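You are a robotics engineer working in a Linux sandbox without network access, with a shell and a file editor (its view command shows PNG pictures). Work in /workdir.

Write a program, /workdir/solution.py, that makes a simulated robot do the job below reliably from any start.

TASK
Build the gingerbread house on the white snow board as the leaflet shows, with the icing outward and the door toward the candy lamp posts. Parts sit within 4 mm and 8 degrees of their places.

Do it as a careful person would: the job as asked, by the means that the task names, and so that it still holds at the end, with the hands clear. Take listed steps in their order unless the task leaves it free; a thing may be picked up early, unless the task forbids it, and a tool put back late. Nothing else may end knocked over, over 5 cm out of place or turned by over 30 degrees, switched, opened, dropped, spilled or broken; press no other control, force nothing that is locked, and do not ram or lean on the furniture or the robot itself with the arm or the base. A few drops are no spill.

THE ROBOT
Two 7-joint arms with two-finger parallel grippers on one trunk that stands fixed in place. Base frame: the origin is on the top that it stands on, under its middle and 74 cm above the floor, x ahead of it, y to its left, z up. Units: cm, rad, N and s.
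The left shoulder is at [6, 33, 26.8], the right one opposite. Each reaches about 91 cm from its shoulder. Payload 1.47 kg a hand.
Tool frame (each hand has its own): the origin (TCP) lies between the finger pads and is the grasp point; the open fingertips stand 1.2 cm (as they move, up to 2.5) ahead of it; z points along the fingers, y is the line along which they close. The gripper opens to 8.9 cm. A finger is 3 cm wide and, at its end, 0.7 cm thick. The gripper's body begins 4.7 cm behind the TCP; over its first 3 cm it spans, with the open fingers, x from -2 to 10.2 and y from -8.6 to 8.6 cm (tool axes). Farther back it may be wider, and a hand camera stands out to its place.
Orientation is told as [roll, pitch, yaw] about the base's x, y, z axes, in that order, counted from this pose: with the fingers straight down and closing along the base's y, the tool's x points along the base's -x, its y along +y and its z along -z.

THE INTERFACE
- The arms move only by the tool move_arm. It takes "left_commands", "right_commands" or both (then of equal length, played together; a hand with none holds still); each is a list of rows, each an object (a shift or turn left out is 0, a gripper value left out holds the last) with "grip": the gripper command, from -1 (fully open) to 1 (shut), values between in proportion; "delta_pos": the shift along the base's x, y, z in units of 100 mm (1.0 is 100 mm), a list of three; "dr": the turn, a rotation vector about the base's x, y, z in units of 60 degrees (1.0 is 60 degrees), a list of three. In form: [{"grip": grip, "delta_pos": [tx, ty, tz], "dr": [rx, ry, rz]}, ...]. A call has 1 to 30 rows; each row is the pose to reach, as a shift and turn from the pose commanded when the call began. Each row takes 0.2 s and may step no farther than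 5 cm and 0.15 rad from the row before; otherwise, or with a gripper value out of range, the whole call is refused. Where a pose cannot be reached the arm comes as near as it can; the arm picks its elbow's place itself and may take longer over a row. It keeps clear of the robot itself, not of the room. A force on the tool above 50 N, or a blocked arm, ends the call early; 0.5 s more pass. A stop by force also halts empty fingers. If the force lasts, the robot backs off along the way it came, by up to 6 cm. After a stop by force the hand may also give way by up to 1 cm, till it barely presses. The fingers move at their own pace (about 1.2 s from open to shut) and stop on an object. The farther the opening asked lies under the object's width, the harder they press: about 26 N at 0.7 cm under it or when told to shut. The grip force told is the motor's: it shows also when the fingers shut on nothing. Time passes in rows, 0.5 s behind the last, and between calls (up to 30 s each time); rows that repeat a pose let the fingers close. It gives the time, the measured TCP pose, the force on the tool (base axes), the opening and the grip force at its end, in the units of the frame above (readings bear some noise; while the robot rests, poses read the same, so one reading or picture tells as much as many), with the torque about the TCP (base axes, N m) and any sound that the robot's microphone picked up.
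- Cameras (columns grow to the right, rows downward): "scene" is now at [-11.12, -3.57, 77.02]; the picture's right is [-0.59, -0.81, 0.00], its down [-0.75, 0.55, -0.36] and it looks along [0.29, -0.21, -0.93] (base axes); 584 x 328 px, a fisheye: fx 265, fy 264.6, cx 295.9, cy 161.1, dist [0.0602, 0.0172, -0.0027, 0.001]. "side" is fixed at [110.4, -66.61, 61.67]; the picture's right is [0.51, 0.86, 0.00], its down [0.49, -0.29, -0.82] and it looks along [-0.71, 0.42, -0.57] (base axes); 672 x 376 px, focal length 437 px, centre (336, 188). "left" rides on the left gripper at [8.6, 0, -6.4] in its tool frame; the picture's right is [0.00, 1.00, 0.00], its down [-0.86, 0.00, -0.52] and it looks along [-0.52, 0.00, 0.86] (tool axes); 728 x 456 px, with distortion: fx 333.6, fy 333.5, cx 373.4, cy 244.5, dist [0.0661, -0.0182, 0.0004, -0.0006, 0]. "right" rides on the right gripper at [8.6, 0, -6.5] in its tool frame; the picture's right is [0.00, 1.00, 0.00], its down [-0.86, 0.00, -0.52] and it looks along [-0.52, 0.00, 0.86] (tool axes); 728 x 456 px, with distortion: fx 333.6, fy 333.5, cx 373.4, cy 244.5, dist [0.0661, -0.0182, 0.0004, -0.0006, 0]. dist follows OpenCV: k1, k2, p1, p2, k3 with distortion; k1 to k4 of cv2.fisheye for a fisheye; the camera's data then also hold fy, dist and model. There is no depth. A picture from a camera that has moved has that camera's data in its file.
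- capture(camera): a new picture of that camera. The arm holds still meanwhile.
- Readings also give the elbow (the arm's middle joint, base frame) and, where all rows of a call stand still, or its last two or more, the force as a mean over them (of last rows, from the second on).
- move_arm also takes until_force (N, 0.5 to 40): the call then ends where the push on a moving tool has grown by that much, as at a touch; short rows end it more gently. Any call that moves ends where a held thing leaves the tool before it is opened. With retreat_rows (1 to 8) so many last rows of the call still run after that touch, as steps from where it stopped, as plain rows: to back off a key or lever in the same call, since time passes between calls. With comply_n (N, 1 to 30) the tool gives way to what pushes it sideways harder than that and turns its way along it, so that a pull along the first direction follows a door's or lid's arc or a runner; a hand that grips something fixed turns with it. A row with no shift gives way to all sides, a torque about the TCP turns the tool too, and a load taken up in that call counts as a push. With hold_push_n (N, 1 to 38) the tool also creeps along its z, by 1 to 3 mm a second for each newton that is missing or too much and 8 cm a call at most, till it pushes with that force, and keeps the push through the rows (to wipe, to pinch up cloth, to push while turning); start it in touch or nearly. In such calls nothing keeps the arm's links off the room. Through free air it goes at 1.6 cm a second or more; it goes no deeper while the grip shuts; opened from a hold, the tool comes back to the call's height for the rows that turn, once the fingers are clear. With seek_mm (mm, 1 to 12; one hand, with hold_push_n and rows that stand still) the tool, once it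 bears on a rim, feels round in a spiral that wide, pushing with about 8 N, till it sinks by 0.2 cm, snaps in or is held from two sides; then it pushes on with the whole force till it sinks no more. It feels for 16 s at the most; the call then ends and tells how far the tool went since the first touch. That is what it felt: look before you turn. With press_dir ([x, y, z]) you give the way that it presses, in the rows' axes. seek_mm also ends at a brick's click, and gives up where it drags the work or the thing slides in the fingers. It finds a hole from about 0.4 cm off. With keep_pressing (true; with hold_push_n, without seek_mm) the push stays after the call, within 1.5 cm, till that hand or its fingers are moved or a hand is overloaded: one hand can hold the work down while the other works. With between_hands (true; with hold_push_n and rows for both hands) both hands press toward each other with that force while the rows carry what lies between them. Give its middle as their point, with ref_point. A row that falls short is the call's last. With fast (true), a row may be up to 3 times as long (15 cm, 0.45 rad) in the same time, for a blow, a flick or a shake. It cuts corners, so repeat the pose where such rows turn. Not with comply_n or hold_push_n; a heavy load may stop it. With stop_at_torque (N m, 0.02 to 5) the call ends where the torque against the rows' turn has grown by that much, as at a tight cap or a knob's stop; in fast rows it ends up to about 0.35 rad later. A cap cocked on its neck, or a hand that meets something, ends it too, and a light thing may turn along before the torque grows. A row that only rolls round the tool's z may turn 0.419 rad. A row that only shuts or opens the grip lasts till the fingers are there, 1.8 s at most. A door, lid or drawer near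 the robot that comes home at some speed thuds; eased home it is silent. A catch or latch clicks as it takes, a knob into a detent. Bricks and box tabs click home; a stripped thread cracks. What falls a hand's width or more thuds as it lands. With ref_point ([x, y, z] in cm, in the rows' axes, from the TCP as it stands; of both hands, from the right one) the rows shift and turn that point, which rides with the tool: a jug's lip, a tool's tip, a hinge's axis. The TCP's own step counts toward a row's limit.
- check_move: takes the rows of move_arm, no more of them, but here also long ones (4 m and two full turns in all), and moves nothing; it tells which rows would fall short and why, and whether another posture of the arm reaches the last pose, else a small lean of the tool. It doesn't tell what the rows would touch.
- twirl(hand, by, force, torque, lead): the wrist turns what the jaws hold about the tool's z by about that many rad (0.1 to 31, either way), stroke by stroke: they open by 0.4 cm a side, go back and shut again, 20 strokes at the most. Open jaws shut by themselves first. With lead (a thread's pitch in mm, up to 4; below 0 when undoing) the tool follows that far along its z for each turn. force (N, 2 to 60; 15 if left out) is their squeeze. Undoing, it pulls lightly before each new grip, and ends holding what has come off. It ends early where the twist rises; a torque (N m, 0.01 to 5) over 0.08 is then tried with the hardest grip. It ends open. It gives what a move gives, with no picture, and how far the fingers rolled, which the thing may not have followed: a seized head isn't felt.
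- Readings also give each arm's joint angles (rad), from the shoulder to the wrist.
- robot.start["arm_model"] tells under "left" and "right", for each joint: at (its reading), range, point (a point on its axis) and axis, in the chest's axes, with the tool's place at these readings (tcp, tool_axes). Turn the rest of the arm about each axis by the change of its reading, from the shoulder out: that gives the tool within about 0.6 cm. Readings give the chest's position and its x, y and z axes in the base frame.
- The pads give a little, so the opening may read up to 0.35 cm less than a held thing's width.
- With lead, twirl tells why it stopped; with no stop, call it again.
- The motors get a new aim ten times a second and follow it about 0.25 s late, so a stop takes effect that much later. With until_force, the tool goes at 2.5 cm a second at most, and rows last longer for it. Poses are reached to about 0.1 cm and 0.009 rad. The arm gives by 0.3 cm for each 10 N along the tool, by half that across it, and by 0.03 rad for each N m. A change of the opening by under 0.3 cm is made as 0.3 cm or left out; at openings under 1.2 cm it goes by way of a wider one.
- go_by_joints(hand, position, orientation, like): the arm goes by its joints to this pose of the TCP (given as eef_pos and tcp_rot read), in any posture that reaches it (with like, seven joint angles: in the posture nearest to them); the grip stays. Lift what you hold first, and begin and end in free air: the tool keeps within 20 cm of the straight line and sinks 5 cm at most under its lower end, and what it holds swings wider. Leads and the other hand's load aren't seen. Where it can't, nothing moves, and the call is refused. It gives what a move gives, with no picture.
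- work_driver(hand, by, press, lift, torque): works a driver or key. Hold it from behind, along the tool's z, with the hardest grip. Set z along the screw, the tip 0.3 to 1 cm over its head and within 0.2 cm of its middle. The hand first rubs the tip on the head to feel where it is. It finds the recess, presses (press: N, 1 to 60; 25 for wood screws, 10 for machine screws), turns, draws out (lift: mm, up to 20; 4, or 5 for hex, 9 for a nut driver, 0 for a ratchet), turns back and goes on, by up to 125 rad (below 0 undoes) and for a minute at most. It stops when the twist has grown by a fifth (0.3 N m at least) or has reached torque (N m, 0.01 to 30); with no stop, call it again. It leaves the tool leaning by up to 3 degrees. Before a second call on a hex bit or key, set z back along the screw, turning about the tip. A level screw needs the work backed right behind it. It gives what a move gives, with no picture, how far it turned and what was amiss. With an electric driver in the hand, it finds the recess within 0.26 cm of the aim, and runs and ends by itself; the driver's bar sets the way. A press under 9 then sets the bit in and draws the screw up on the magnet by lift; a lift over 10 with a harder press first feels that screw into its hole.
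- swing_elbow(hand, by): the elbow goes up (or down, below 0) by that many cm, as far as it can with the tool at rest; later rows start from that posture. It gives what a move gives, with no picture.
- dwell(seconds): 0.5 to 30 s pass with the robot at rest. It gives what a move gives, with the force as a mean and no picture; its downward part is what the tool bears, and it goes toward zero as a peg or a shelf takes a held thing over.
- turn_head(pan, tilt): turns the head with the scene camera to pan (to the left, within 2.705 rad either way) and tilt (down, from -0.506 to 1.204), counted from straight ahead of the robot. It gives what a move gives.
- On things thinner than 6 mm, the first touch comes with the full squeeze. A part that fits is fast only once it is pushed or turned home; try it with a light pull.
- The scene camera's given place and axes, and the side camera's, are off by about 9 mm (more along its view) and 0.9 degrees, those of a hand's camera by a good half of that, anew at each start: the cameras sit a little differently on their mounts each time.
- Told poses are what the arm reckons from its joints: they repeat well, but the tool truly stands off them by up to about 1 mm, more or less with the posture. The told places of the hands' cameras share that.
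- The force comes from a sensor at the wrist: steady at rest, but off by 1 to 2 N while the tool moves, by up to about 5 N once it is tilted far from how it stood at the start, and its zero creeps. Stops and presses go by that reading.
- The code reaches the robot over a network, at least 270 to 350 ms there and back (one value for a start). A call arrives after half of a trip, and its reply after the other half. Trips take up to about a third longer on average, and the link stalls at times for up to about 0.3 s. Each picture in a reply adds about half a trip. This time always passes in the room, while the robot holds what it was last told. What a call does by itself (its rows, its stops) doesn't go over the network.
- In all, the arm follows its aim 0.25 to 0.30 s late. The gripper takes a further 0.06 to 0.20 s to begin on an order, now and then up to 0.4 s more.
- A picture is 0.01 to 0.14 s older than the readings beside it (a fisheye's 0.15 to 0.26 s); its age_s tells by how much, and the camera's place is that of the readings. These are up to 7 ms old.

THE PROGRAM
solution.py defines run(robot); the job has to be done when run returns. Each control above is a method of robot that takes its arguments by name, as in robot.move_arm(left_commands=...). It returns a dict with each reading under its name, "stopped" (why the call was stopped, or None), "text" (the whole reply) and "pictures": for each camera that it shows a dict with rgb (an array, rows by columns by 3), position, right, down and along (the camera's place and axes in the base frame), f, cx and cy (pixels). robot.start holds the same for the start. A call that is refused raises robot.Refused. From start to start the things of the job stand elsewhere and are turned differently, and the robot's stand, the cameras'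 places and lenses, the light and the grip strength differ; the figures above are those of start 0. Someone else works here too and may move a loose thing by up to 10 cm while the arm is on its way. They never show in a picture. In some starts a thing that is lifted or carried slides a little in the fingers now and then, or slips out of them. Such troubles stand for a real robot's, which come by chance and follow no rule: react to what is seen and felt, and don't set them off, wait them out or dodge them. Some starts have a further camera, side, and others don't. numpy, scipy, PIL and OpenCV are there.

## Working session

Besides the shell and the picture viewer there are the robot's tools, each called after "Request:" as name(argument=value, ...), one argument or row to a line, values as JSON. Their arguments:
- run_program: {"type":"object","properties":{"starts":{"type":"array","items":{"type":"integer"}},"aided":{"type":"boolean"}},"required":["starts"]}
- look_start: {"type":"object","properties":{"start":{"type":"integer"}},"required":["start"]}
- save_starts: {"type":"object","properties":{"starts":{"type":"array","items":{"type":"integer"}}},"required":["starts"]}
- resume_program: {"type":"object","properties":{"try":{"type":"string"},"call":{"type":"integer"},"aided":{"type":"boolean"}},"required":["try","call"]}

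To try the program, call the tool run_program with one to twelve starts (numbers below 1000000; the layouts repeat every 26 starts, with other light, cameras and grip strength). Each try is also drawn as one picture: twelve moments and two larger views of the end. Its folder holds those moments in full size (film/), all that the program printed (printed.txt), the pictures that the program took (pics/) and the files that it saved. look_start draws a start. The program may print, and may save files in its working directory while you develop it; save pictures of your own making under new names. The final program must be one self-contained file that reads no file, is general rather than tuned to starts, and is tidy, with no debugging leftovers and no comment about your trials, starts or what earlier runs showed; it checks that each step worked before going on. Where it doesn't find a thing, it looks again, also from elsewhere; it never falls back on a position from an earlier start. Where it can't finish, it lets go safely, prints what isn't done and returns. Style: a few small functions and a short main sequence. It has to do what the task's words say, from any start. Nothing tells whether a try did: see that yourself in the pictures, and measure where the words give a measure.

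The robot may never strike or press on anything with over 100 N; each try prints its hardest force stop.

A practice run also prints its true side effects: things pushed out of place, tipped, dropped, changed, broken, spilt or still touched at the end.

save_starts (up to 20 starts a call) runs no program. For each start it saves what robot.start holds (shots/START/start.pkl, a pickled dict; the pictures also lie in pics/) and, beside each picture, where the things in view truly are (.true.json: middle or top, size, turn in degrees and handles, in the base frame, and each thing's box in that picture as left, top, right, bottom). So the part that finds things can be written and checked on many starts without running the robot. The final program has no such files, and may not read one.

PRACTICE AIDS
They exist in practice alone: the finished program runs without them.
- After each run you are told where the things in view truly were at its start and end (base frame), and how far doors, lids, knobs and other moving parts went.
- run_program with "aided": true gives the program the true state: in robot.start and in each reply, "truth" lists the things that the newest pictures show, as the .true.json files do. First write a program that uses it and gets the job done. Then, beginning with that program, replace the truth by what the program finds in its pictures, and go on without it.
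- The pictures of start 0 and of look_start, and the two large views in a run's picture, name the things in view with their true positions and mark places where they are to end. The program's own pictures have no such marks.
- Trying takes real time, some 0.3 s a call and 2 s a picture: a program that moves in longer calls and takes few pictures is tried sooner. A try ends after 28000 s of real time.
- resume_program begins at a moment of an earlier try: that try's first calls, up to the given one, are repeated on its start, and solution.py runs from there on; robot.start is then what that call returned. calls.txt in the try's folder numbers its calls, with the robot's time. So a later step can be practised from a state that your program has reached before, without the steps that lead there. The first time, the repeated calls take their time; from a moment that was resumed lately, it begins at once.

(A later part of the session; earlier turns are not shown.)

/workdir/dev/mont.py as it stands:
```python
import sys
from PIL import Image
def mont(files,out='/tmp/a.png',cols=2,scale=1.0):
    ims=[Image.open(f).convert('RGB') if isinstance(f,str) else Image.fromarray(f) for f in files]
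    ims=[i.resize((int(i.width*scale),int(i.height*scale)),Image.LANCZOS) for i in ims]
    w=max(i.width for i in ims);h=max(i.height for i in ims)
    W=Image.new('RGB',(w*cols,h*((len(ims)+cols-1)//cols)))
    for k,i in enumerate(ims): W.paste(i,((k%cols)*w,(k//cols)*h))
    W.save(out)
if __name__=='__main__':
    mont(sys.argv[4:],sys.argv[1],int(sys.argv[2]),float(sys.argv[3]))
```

```bash
cd /workdir; ls; ls dev dev/src runs | head -120; wc -l dev/src/*.py
```

```text
dev
pics
runs
shots
solution.py
start0
dev:
an3.py
ba.py
base0.py
cam0.py
corr0.npy
dims.py
exp1.py
exp2.py
exp3.py
exp4.py
kin.py
mont.py
rect.py
src
t1.py
t2.py
t3.py
t4.py
t5.py
tl.py

dev/src:
a_geometry.py
b_models.py
c_vision.py
d_search.py

runs:
003_start13
004_start0
005_start1
006_start1
006_start4
006_start5
006_start6
006_start7
006_start9
007_start100
007_start101
007_start102
007_start103
007_start104
007_start105
007_start106
007_start107
007_start108
007_start109
007_start110
007_start111
008_start0
008_start115
009_start0
009_start209
009_start215
009_start216
009_start218
009_start221
009_start223
009_start226
009_start227
009_start229
  105 dev/src/a_geometry.py
   65 dev/src/b_models.py
  138 dev/src/c_vision.py
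   77 dev/src/d_search.py
  385 total
```

```bash
cd /workdir/dev/src; cat a_geometry.py b_models.py
```

```text
"""Builds the gingerbread house with the right arm, guided by its hand camera.

Every thing is a union of coloured convex solids. These models are fitted to the edges in the
pictures, and they tell where the hand has room. Poses are 4 x 4 matrices; units are cm and degrees.
"""
import itertools

import cv2
import numpy as np
from numpy.linalg import inv, norm
from scipy.spatial import ConvexHull
from scipy.spatial.transform import Rotation

ANY, WHITE, DARK, GINGER, BLUE, RED, YELLOW, GREEN, GRIPPER = 0, *(1 << n for n in range(8))

# ---------------------------------------------------------------- geometry


def move(x=0., y=0., z=0.):
    pose = np.eye(4)
    pose[:3, 3] = x, y, z
    return pose


def turn(x=0., y=0., z=0.):
    pose = np.eye(4)
    pose[:3, :3] = Rotation.from_rotvec([x, y, z], degrees=True).as_matrix()
    return pose


def rotvec(pose):
    return Rotation.from_matrix(pose[:3, :3]).as_rotvec(degrees=True)


def apply(pose, points):
    return np.asarray(points) @ pose[:3, :3].T + pose[:3, 3]


def unit(vectors):
    return vectors / (norm(vectors, axis=-1, keepdims=True) + 1e-12)


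def box(xs, ys, zs):
    """Corners of a box; a single number stands for plus and minus that much."""
    return np.array(list(itertools.product(*[s if np.ndim(s) else (-s, s) for s in (xs, ys, zs)])), float)


def bevelled(xs, ys, zs):
    """Corners of a box with bevelled top edges."""
    inward = np.array([.2, -.2])
    return np.vstack([box(xs, ys, (zs[0], zs[1] - .2)), box(xs + inward, ys + inward, zs)])


def plate(half_outline, ys=(-.35, .35), sides=(-1, 1)):
    """Corners of an upright plate, from its outline (x, z) on one side of the middle."""
    return np.array([(s * x, y, z) for x, z in half_outline for s in sides for y in ys], float)


def rod(profile, x=0., y=0., facets=12):
    """Corners of an upright round thing, from its profile (radius, z)."""
    angles = (np.arange(facets) + .5) * 2 * np.pi / facets
    return np.array([(x + r * np.cos(a), y + r * np.sin(a), z) for r, z in profile for a in angles])


class Shape:
    """A union of convex solids, each given as (colour, corners)."""

    def __init__(self, *solids):
        planes, edges, marks = [], [], []
        for colour, corners in solids:
            first = len(edges)
            hull = ConvexHull(corners)
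            planes.append(np.unique(hull.equations.round(4) + 0., axis=0))
            for i, k in np.argwhere(hull.neighbors > np.arange(len(hull.neighbors))[:, None]):
                normals = hull.equations[[i, hull.neighbors[i, k]], :3]
                if normals[0] @ normals[1] < .999:
                    a, b = corners[np.delete(hull.simplices[i], k)]
                    count = int(1 + 3 * norm(b - a) ** .6)
                    edges += [(a + (b - a) * (j + .5) / count, unit(b - a), *normals) for j in range(count)]
            marks += [(*(.8 * edge[0] + .2 * corners.mean(0)), colour & ~WHITE) for edge in edges[first::4]]
        self.planes = np.vstack(planes).astype(np.float32)
        self.firsts = np.cumsum([0] + [len(p) for p in planes[:-1]])
        self.colours = np.array([colour for colour, _ in solids])
        self.edges, self.marks = np.array(edges), np.array(marks)
        corners = np.vstack([corners for _, corners in solids])
        self.middle = (corners.min(0) + corners.max(0)) / 2
        self.radius = norm(corners - self.middle, axis=1).max()

    def cast(self, origin, rays):
        """Distance, colour and normal of the first face that each ray meets."""
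        slope = self.planes[:, :3] @ rays.T.astype(np.float32) + np.float32(1e-9)
        depth = -(self.planes @ np.float32([*origin, 1]))[:, None] / slope
        front = np.where(slope < 0, depth, -np.inf)
        enter = np.maximum.reduceat(front, self.firsts)
        leave = np.minimum.reduceat(np.where(slope > 0, depth, np.inf), self.firsts)
        enter[(enter > leave) | (enter < 0)] = np.inf
        first = enter.min(0)
        return first, self.colours[enter.argmin(0)], self.planes[(front == first).argmax(0), :3]

    def distance(self, points):
        """About how far each point lies outside the shape (below 0 inside)."""
        heights = self.planes[:, :3] @ points.T.astype(np.float32) + self.planes[:, 3:]
        return np.maximum.reduceat(heights, self.firsts).min(0)


# ---------------------------------------------------------------- the things

HSV_RANGES = {  # hue in degrees, saturation and value from 0 to 1
    WHITE: ((0, 360), (0, .25), (.33, 1)),
    DARK: ((0, 360), (0, 1), (0, .36)),
    GINGER: ((6, 27), (.3, 1), (.04, 1)),
    BLUE: ((190, 230), (.25, 1), (.08, 1)),
    RED: ((-25, 7), (.25, 1), (.12, 1)),
    YELLOW: ((38, 65), (.58, 1), (.25, 1)),
    GREEN: ((85, 175), (.22, 1), (.08, 1)),
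}
FACE = (-.4, 0)  # icing lies on a wall's -y side
GABLE = [(GINGER, box(5.48, .345, (0, 3.95))), (GINGER, plate([(5.48, 3.95), (7.09, 5.29), (.3, 11)]))] + [
    (GINGER, plate([(7.09, 5.29), (7.72, 6.06), (7.24, 6.47), (6.58, 5.69)], sides=[s])) for s in (-1, 1)]
WINDOW_GABLE = Shape(*GABLE, (YELLOW | WHITE, box(1.8, FACE, (3.2, 6.9))))
DOOR_GABLE = Shape(*GABLE, (RED | WHITE, plate([(1.6, .6), (1.6, 4.7), (1.15, 5.65), (0, 6.15)], FACE)))
SIDE_WALL = Shape((GINGER, box(4.98, .345, (0, 6.28))),
                  *[(YELLOW | WHITE, box((s, s * 3.6), FACE, (2.25, 5))) for s in (-1, 1)])
FIR = Shape((GINGER, box(.9, .345, (0, 1.6))), (GINGER, plate([(2.6, 1.6), (1.25, 3.3)])),
            (GINGER, plate([(2, 3.3), (.8, 4.9)])), (GINGER, plate([(1.4, 4.9), (0, 6.8)])),
            (GREEN | GINGER, plate([(1.9, 1.9), (0, 6.3)], (-.36, .36))))
ROOF = Shape((GINGER, box(4.14, 6.79, (0, .68))), (RED, rod([(1.04, .6), (1.01, 2), (.6, 2.45)])),
             *[(YELLOW, rod([(.46, .65), (.3, .9)], 0, y, 8)) for y in (-4.2, 4.2)])
STICK = Shape((RED | WHITE, apply(turn(x=90), rod([(.61, -6.48), (.61, 6.48)]))))
LAMP = Shape((GREEN | WHITE, rod([(.48, 0), (.48, 4.05)])), (YELLOW, rod([(.81, 4.05), (.81, 5.05), (.35, 5.5)])))
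SOCKETS, SLOT = [(2.8, -7.8), (-2.8, -7.8)], (8, -7.2)
BOARD = Shape(
    (WHITE, bevelled((-11.48, 11.48), (-10.48, 10.48), (.85, 1.26))), (ANY, box(11.48, 10.48, (0, .85))),
    (DARK, box(5.53, (-3.33, 8.33), (1.2, 2.24))), (WHITE, bevelled((-4.75, 4.75), (-2.54, 7.54), (1.2, 2.5))),
    *[(WHITE, bevelled(xs, (-4.1, 9.1), (1.2, 2.44))) for xs in ((-6.35, -5.53), (5.53, 6.35))],
    *[(WHITE, bevelled((-6.35, 6.35), ys, (1.2, 2.44))) for ys in ((-4.1, -3.33), (8.33, 9.1))],
    *[(GINGER, rod([(.59, 1.1), (.59, 1.28)], *at)) for at in ((0, -5.4), (.2, -7.1), (-.2, -8.8))],
    *[(WHITE, rod([(1.1, 1.2), (1.1, 2.34)], *at)) for at in SOCKETS],
    *[(DARK, rod([(.53, 2), (.53, 2.35)], *at)) for at in SOCKETS],
    (WHITE, box(1.8, 1.15, (1.2, 2.24)) + (*SLOT, 0)), (DARK, box(1.01, .38, (2, 2.25)) + (*SLOT, 0)))
RACK_SLOTS = (11.2, 5.6, 0, -5.6, -11.2)
RACK = Shape((ANY, box(8.5, 13.75, (0, .99))), (BLUE, box(7.9, 13.15, (.5, 1))),
             *[(ANY, box(4 if y > -9 else 1.6, (y + s * .5, y + s), (.9, 2.33)))
               for y in RACK_SLOTS for s in (-1, 1)],
             *[(ANY, rod([(1.15, .9), (1.15, 2.25)], x, -11.8, 8)) for x in (-6.6, 6.6)])
TRAY = Shape((ANY, box(8.5, 14.25, (0, .99))), (BLUE, box(7.9, 13.65, (.5, 1))),
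             *[(ANY, box((x - .4, x + .4), (-12.7, -9.7), (.9, 2.05))) for x in (-4, 4)])


def hand_solids(width):
    """The gripper in its tool frame, opened to this width."""
    gap, tip = width / 2, np.sqrt(30.25 - (width / 2 - .9) ** 2) - 3
    solids = [np.vstack([box(2.2, 5.2, (-4.7, -6)), box(3.6, 4.8, (-15, -16))]),
              box(3.7, 3.7, (-16, -30)), box((7.5, 10.8), 1.3, (-6.4, -9.7))]
    for s in (-1, 1):
        solids += [box(1.5, (s * gap, s * (gap + .65)), (tip - 1, tip)),
                   box(1.5, (s * gap, s * (gap + 1.3)), (tip - 7, tip - 1)),
                   np.array([(x, s * (gap + y), tip - z) for x in (-.6, .6)
                             for y, z in ((1.3, 4.1), (5.1, 6.3), (4.6, 8), (1.3, 6))])]
    return [(GRIPPER, corners) for corners in solids]


class Thing:
    def __init__(self, name, shape, pose=None):
        self.name, self.shape, self.pose = name, shape, pose

    def middle(self):
        return apply(self.pose, self.shape.middle)
```

```bash
cd /workdir/dev/src; cat c_vision.py d_search.py; cat ../tl.py; cat ../t5.py
```

```text
# ---------------------------------------------------------------- vision

SIDE = 2.5  # the colours of an edge are read this many pixels to either side of it


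def colour_classes(rgb):
    hue, saturation, value = cv2.split(cv2.cvtColor(rgb, cv2.COLOR_RGB2HSV))
    classes = np.zeros(hue.shape, np.uint8)
    for colour, (h, s, v) in HSV_RANGES.items():
        classes[((hue - h[0]) % 360 <= h[1] - h[0]) & (s[0] <= saturation) & (saturation <= s[1])
                & (v[0] <= value) & (value <= v[1])] |= colour
    return classes


class View:
    """A picture of the hand camera; mount is that camera's offset from its told place."""

    def __init__(self, picture, hand, mount):
        self.rgb = cv2.GaussianBlur(np.float32(picture["rgb"] / 255), (0, 0), .7)
        self.classes = colour_classes(self.rgb)
        self.lens = np.array([[picture["f"], 0, picture["cx"]], [0, picture["fy"], picture["cy"]], [0, 0, 1]])
        self.dist = np.array(picture["dist"], float)
        self.told = move(*picture["position"])
        axes = np.transpose([picture["right"], picture["down"], picture["along"]])
        self.told[:3, :3] = Rotation.from_matrix(axes).as_matrix()
        self.pose, self.hand = self.told @ mount, hand

    def project(self, points, pose=None):
        x, y, z = apply(inv(self.pose if pose is None else pose), points).T
        z = np.maximum(z, .4 * np.hypot(x, y) + 1e-6)
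        x, y, (k1, k2, p1, p2) = x / z, y / z, self.dist[:4]
        r = x * x + y * y
        gain = 1 + k1 * r + k2 * r * r + 2 * p1 * y + 2 * p2 * x
        return np.transpose([x * gain + p2 * r, y * gain + p1 * r]) * self.lens.diagonal()[:2] + self.lens[:2, 2]

    def rays(self, pixels):
        flat = cv2.undistortPoints(np.float64(pixels).reshape(-1, 1, 2), self.lens, self.dist)[:, 0]
        return unit(np.c_[flat, np.ones(len(flat))]) @ self.pose[:3, :3].T

    def shows(self, pixels, margin=5):
        return ((pixels > margin) & (pixels < np.array(self.classes.shape[::-1]) - 1 - margin)).all(-1)

    def classes_at(self, points):
        """The colour classes seen at these points, 0 outside the picture."""
        pixels = self.project(points).round().astype(int)
        shown = self.shows(pixels)
        return self.classes[pixels[:, 1] * shown, pixels[:, 0] * shown] * shown, shown

    def expect(self, pixels, things):
        """Distance, colour and normal of what the things would show at these pixels."""
        rays, eye = self.rays(pixels), self.pose[:3, 3]
        depth, colour, normal = np.full(len(rays), np.inf), np.zeros(len(rays), int), np.zeros(rays.shape)
        for thing in (self.hand, *things):
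            near = np.flatnonzero(norm(np.cross(thing.middle() - eye, rays), axis=1) < thing.shape.radius)
            if len(near):
                d, c, n = thing.shape.cast(apply(inv(thing.pose), eye), rays[near] @ thing.pose[:3, :3])
                first = d < depth[near]
                near = near[first]
                depth[near], colour[near], normal[near] = d[first], c[first], n[first] @ thing.pose[:3, :3].T
        return depth, colour, normal

    def edges(self, thing, others):
        """Points on the thing's edges that should show: place, pixel, normal, the two sides' colours."""
        eye, edges = self.pose[:3, 3], thing.shape.edges
        facing = np.einsum("nkj,nj->nk", edges[:, 2:], apply(inv(thing.pose), eye) - edges[:, 0]) > 0
        sharp = (edges[:, 2] * edges[:, 3]).sum(1) < .6
        edges = edges[(facing.sum(1) == 1) | (facing.all(1) & sharp)]
        edges = edges[self.shows(self.project(apply(thing.pose, edges[:, 0])))]
        if not len(edges):
            return None
        points = apply(thing.pose, edges[:, 0])
        pixels = self.project(points)
        across = unit(self.project(apply(thing.pose, edges[:, 0] + .01 * edges[:, 1])) - pixels)[:, ::-1] * (1, -1)
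        probes = np.vstack([pixels - SIDE * across, pixels + SIDE * across, pixels])
        depth, colour, normal = (np.split(a, 3) for a in self.expect(probes, [thing, *others]))
        crease = (colour[0] == GINGER) & ((normal[0] * normal[1]).sum(1) < .8)
        keep = ((colour[0] != colour[1]) | crease) & (depth[2] > norm(points - eye, axis=1) - .03)
        keep &= (colour[0] != GRIPPER) & (colour[1] != GRIPPER)
        return [a[keep] for a in (edges[:, 0], pixels, across, colour[0], colour[1])] if keep.any() else None

    def match(self, pixels, across, before, after, reach):
        """How far across each expected edge a real one with the right colours lies (nan for none)."""
        steps = np.arange(-reach - 1., reach + 2)

        def sample(image, shift, how):
            at = np.float32(pixels[:, None] + across[:, None] * (steps + shift)[:, None])
            return cv2.remap(image, at, None, how, borderMode=cv2.BORDER_REPLICATE)

        def fits(shift, own, other):
            seen = sample(self.classes, shift, cv2.INTER_NEAREST)
            return np.where(own[:, None] == ANY, seen & other[:, None] == 0, seen & own[:, None] > 0)

        contrast = norm(sample(self.rgb, .7, cv2.INTER_LINEAR) - sample(self.rgb, -.7, cv2.INTER_LINEAR), axis=2)
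        left, mid, right = contrast[:, :-2], contrast[:, 1:-1], contrast[:, 2:]
        good = (mid > left) & (mid >= right) & (mid > .025)
        good &= (fits(-SIDE, before, after) & fits(SIDE, after, before))[:, 1:-1]
        offsets = steps[1:-1] + (right - left) / np.maximum(4 * mid - 2 * left - 2 * right, 1e-6)
        merit = np.where(good, np.minimum(mid, .15) / (1 + (2 * offsets / reach) ** 2), 0)
        return np.where(good.any(1), offsets[np.arange(len(pixels)), merit.argmax(1)], np.nan)


def nudge(x):
    return move(*x[:3]) @ turn(*x[3:6])


def fit(thing, views, others, spread, reaches=(12, 6, 3), pivot=None, mount_spread=(0,) * 6):
    """Moves the thing until its edges lie on the pictures'; gives the share and number that do.

    spread tells how far it may be off along and about its own axes, mount_spread the same for the camera.
    """
    spread = np.array([*spread, *mount_spread], float)
    free, total = np.diag(spread)[spread > 0], 0
    pivot = move(*thing.shape.middle) if pivot is None else inv(thing.pose) @ pivot
    for reach in reaches:
        found = [(view, edges) for view in views if (edges := view.edges(thing, others))]
        if not found:
            return 0., 0
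        misses = np.concatenate([view.match(*edges[1:], reach) for view, edges in found])

        def shifts(x):
            pose = thing.pose @ pivot @ nudge(x) @ inv(pivot)
            return np.concatenate([((view.project(apply(pose, e[0]), view.pose @ nudge(x[6:])) - e[1]) * e[2]).sum(1)
                                   for view, e in found])

        ok = ~np.isnan(misses)
        slopes, misses = np.transpose([shifts(x * 1e-3) * 1e3 for x in free])[ok], misses[ok]
        step = np.zeros(len(free))
        for scale in np.geomspace(reach, max(reach / 6, .6), 6):
            weighted = slopes.T / (1 + ((misses - slopes @ step) / scale) ** 2) ** 2 / (2 * scale) ** 2
            step = np.linalg.solve(weighted @ slopes + np.eye(len(free)), weighted @ misses - total)
        total, x = total + step, step @ free
        thing.pose = thing.pose @ pivot @ nudge(x) @ inv(pivot)
        for view in views if any(mount_spread) else ():
            view.pose = view.pose @ nudge(x[6:])
    hits = int((abs(misses - slopes @ step) < 1.5).sum())
    return hits / len(ok), hits


LEVEL, UPRIGHT, LOOSE = (1, 1, 0, 0, 0, 3), (.5, .3, .1, 3, 1, 2), (.5, .5, .3, 8, 8, 8)


def best_fit(thing, seeds, views, others, spread, **options):
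    """Fits the thing from each seed pose, keeps the best and gives its share and number of edges."""
    results = []
    for thing.pose in seeds:
        results.append((*fit(thing, views, others, spread, **options), thing.pose))
    share, hits, thing.pose = max(results, key=lambda r: r[0] * r[1] ** .25, default=(0., 0, None))
    return share, hits


def patches(views, colour, z, least):
    """Outlines (x, y) of the large areas at height z that have the colour in this share of the views."""
    cell, corner = .25, np.array([0, -50])
    grid = np.stack([*np.meshgrid(np.arange(400), np.arange(280)), np.full((280, 400), z / cell)], -1)
    votes = counts = 0
    for view in views:
        classes, shown = view.classes_at(grid.reshape(-1, 3) * cell + (*corner, 0))
        votes, counts = votes + (classes & colour > 0), counts + (shown & (classes & (DARK | colour) != DARK))
    mask = np.uint8(votes > least * counts).reshape(grid.shape[:2])
    for step, size in ((cv2.MORPH_OPEN, 2), (cv2.MORPH_CLOSE, 7), (cv2.MORPH_OPEN, 7 if least else 2)):
        mask = cv2.morphologyEx(mask, step, np.ones((size, size), np.uint8))
    outlines = [cv2.convexHull(c) for c in cv2.findContours(mask, cv2.RETR_EXTERNAL, cv2.CHAIN_APPROX_NONE)[0]]
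    return [np.float32(o[:, 0] * cell + corner) for o in outlines if cv2.contourArea(o) * cell ** 2 > 150]


def flat_seeds(shape, views):
    """Poses of the board, rack or tray that fit a patch of its colour."""
    colour, least = (WHITE, .6) if shape is BOARD else (BLUE, 0)
    size = np.ptp(shape.edges[:, 0, :2], axis=0)
    for outline in patches(views, colour, 1.1, least):
        middle, sides, angle = cv2.minAreaRect(outline)
        for quarter in range(4):
            if abs(np.roll(sides, quarter) - size).max() < 5:
                yield move(*middle) @ turn(z=angle + 90 * quarter)


def spots(views, colour, area):
    """Places where blobs of the colour, of roughly this area, meet in two or more views."""
    sightings = []
    for view in views:
        mask = cv2.morphologyEx(view.classes & colour, cv2.MORPH_CLOSE, np.ones((2 + int(area / 2),) * 2, np.uint8))
        _, _, stats, centres = cv2.connectedComponentsWithStats(mask)
        sightings += [(view.pose[:3, 3], view.rays(centre)[0], view.lens[0, 0] * np.sqrt(area / pixels))
                      for centre, pixels in zip(centres[1:], stats[1:, 4]) if pixels > 25]
    meetings = []
    for (a, u, range_a), (b, v, range_b) in itertools.combinations(sightings, 2):
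        s, t = np.linalg.lstsq(np.c_[u, -v], b - a, rcond=None)[0]
        place, gap = (a + s * u + b + t * v) / 2, norm(a + s * u - b - t * v)
        if gap < .5 and u @ v < .99 and 0 < place[2] < 16 and .4 < s / range_a < 1.5 and .4 < t / range_b < 1.5:
            meetings.append(place)
    meetings, places = np.reshape(meetings, (-1, 3)), []
    while len(meetings) and len(places) < 10:
        near = norm(meetings[:, None] - meetings, axis=2) < 1
        group = near[near.sum(1).argmax()]
        places.append(np.median(meetings[group], axis=0))
        meetings = meetings[~group]
    return places


def loose_seeds(shape, views):
    """For each blob of a roof's knob, the stick or a lamp's head, the poses whose colours agree best."""
    colour, area, height, leans, spins = {
        ROOF: (RED, 3.6, 1.6, (0, 15, 40), range(0, 180, 12)),
        STICK: (RED, 11, 0, (0, 25, 55), range(0, 180, 8)),
        LAMP: (YELLOW, 2.1, 4.7, (0, 30, 60, 73, 86), [0])}[shape]
    turns = np.array([turn(z=way) @ turn(y=lean) @ turn(z=spin) @ move(z=-height) for lean in leans for spin in spins
                      for way in range(0, 360 if lean else 1, 10 if shape is LAMP else 45)])
    points = np.einsum("tij,nj->tni", turns[:, :3, :3], shape.marks[:, :3]) + turns[:, None, :3, 3]
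    for place in spots(views, colour, area):
        seen = [view.classes_at((points + place).reshape(-1, 3))[0].reshape(len(turns), -1) for view in views]
        agree = (np.array(seen) & shape.marks[:, 3].astype(int) > 0).mean((0, 2))
        agree -= np.maximum(0, -(points + place)[..., 2].min(1))
        yield from (move(*place) @ turns[i] for i in {agree.argmax(), agree[:len(spins)].argmax()})


import glob,pickle,time,os
exec(''.join(open(f).read() for f in sorted(glob.glob('/workdir/dev/src/*.py'))))
np.set_printoptions(precision=2,suppress=True,linewidth=170)
from mont import mont
def truthpose(t):
    n=t['name']; c=np.array(t['centre']); T=move(*c)@turn(z=t['yaw'])
    for k,s in (('snow',BOARD),('window',WINDOW_GABLE),('door',DOOR_GABLE),('side',SIDE_WALL),('roof board',TRAY),('roof',ROOF),('stick',STICK),('lamp',LAMP),('fir',FIR),('rack',RACK)):
        if k in n and abs(c[2]-t['size'][2]/2-1.05)<.02: T[2,3]-=.05
        if k in n: return Thing(n,s,T@move(0,0,-(0 if s is STICK else t["size"][2]/2))) if s not in (BOARD,RACK,TRAY) else Thing(n,s,move(*c[:2])@turn(z=t["yaw"]))
CAM=np.eye(4); CAM[:3,:3]=Rotation.from_matrix(np.transpose([[0,1,0],[-.856,0,-.517],[-.517,0,.856]])).as_matrix(); CAM[:3,3]=8.6,0,-6.5
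def mkview(r,mount=np.eye(4),gains=np.ones(3),w=None):
    v=View(r['pictures']['right'],None,mount)
    v.hand=Thing('hand',Shape(*[s for i,s in enumerate(hand_solids(w or r.get('w',8.9))) if i!=2]),v.told@inv(CAM)); return v
def overlay(v,things,only=None,scale=2,reach=3):
    im=cv2.resize((np.clip(v.rgb,0,1)*255).astype(np.uint8),None,fx=scale,fy=scale,interpolation=cv2.INTER_CUBIC)
    for t in only or things:
        e=v.edges(t,[o for o in things if o is not t])
        if not e: continue
        m=v.match(*e[1:],reach)
        for p,a,d in zip(e[1],e[2],m):
            q=(p+.5)*scale-.5; col=(255,0,255) if np.isnan(d) else (0,255,0) if abs(d)<1.5 else (0,255,255)
            cv2.circle(im,tuple(np.int32(q*16)),20,col,-1,cv2.LINE_AA,4)
    return im
def load(f): return [r for r in pickle.load(open(f,'rb')) if 'right' in r['pictures']]
def truths(L):
    d={}
    for r in L:
        for t in r['truth']: d[t['name'],tuple(np.round(t['centre']))]=t
    return [x for x in map(truthpose,d.values()) if x]
def calibrated(f,n=7,a=0):
    L=load(f); T=truths(L[:max(n,4)] if '007' in f else L); V=[mkview(r) for r in L[a:n]]; b=[t for t in T if t.shape is BOARD][0]
    fit(b,V,[],(1,1,0,0,0,3),(16,10,6,3,3),None,(1,)*6); m=inv(V[0].told)@V[0].pose
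    return L,T,m
from tl import *
import sys
for f in sorted(glob.glob('../runs/009*/log.pkl')):
    L=load(f); TT=truths(L); V=[mkview(r) for r in L[:7]]; t0=time.time(); print(f)
    def rep(t,q):
        if t.pose is None: print('  ',t.name,'NONE'); return
        c=min([x for x in TT if x.shape is t.shape],key=lambda x:norm(x.middle()-t.middle()),default=None)
        print('  ',t.name,np.round(q,2),(t.middle()-c.middle(),rotvec(inv(c.pose)@t.pose).round(1)) if c else t.middle(),round(time.time()-t0,1))
    b=Thing('board',BOARD); q=best_fit(b,list(flat_seeds(BOARD,V)),V,[],LEVEL,reaches=(20,12))
    q=fit(b,V,[],LEVEL,(16,10,6,3,3),None,(1,)*6); rep(b,q); K=[b]
    for n,s in (('rack',RACK),('tray',TRAY)):
        t=Thing(n,s); q=best_fit(t,list(flat_seeds(s,V)),V,K,LEVEL); rep(t,q); K.append(t)
    for n,s in (('roof',ROOF),('stick',STICK),('lamp',LAMP)):
        R=[]
        for sd in loose_seeds(s,V):
            t=Thing(n,s,sd); q=fit(t,V,K,LOOSE); R.append((q,t))
        R.sort(key=lambda r:-r[0][0]*r[0][1]**.25); print('  ',n,len(R),[(round(q[0],2),q[1],t.middle().round(0).tolist()) for q,t in R[:6]])
        for k in range(1 if s is STICK else 2):
            R=[r for r in R if all(norm(r[1].middle()-o.middle())>1.5 for o in K if o.shape is s)]
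            if R: rep(R[0][1],R[0][0]); K.append(R[0][1])
```

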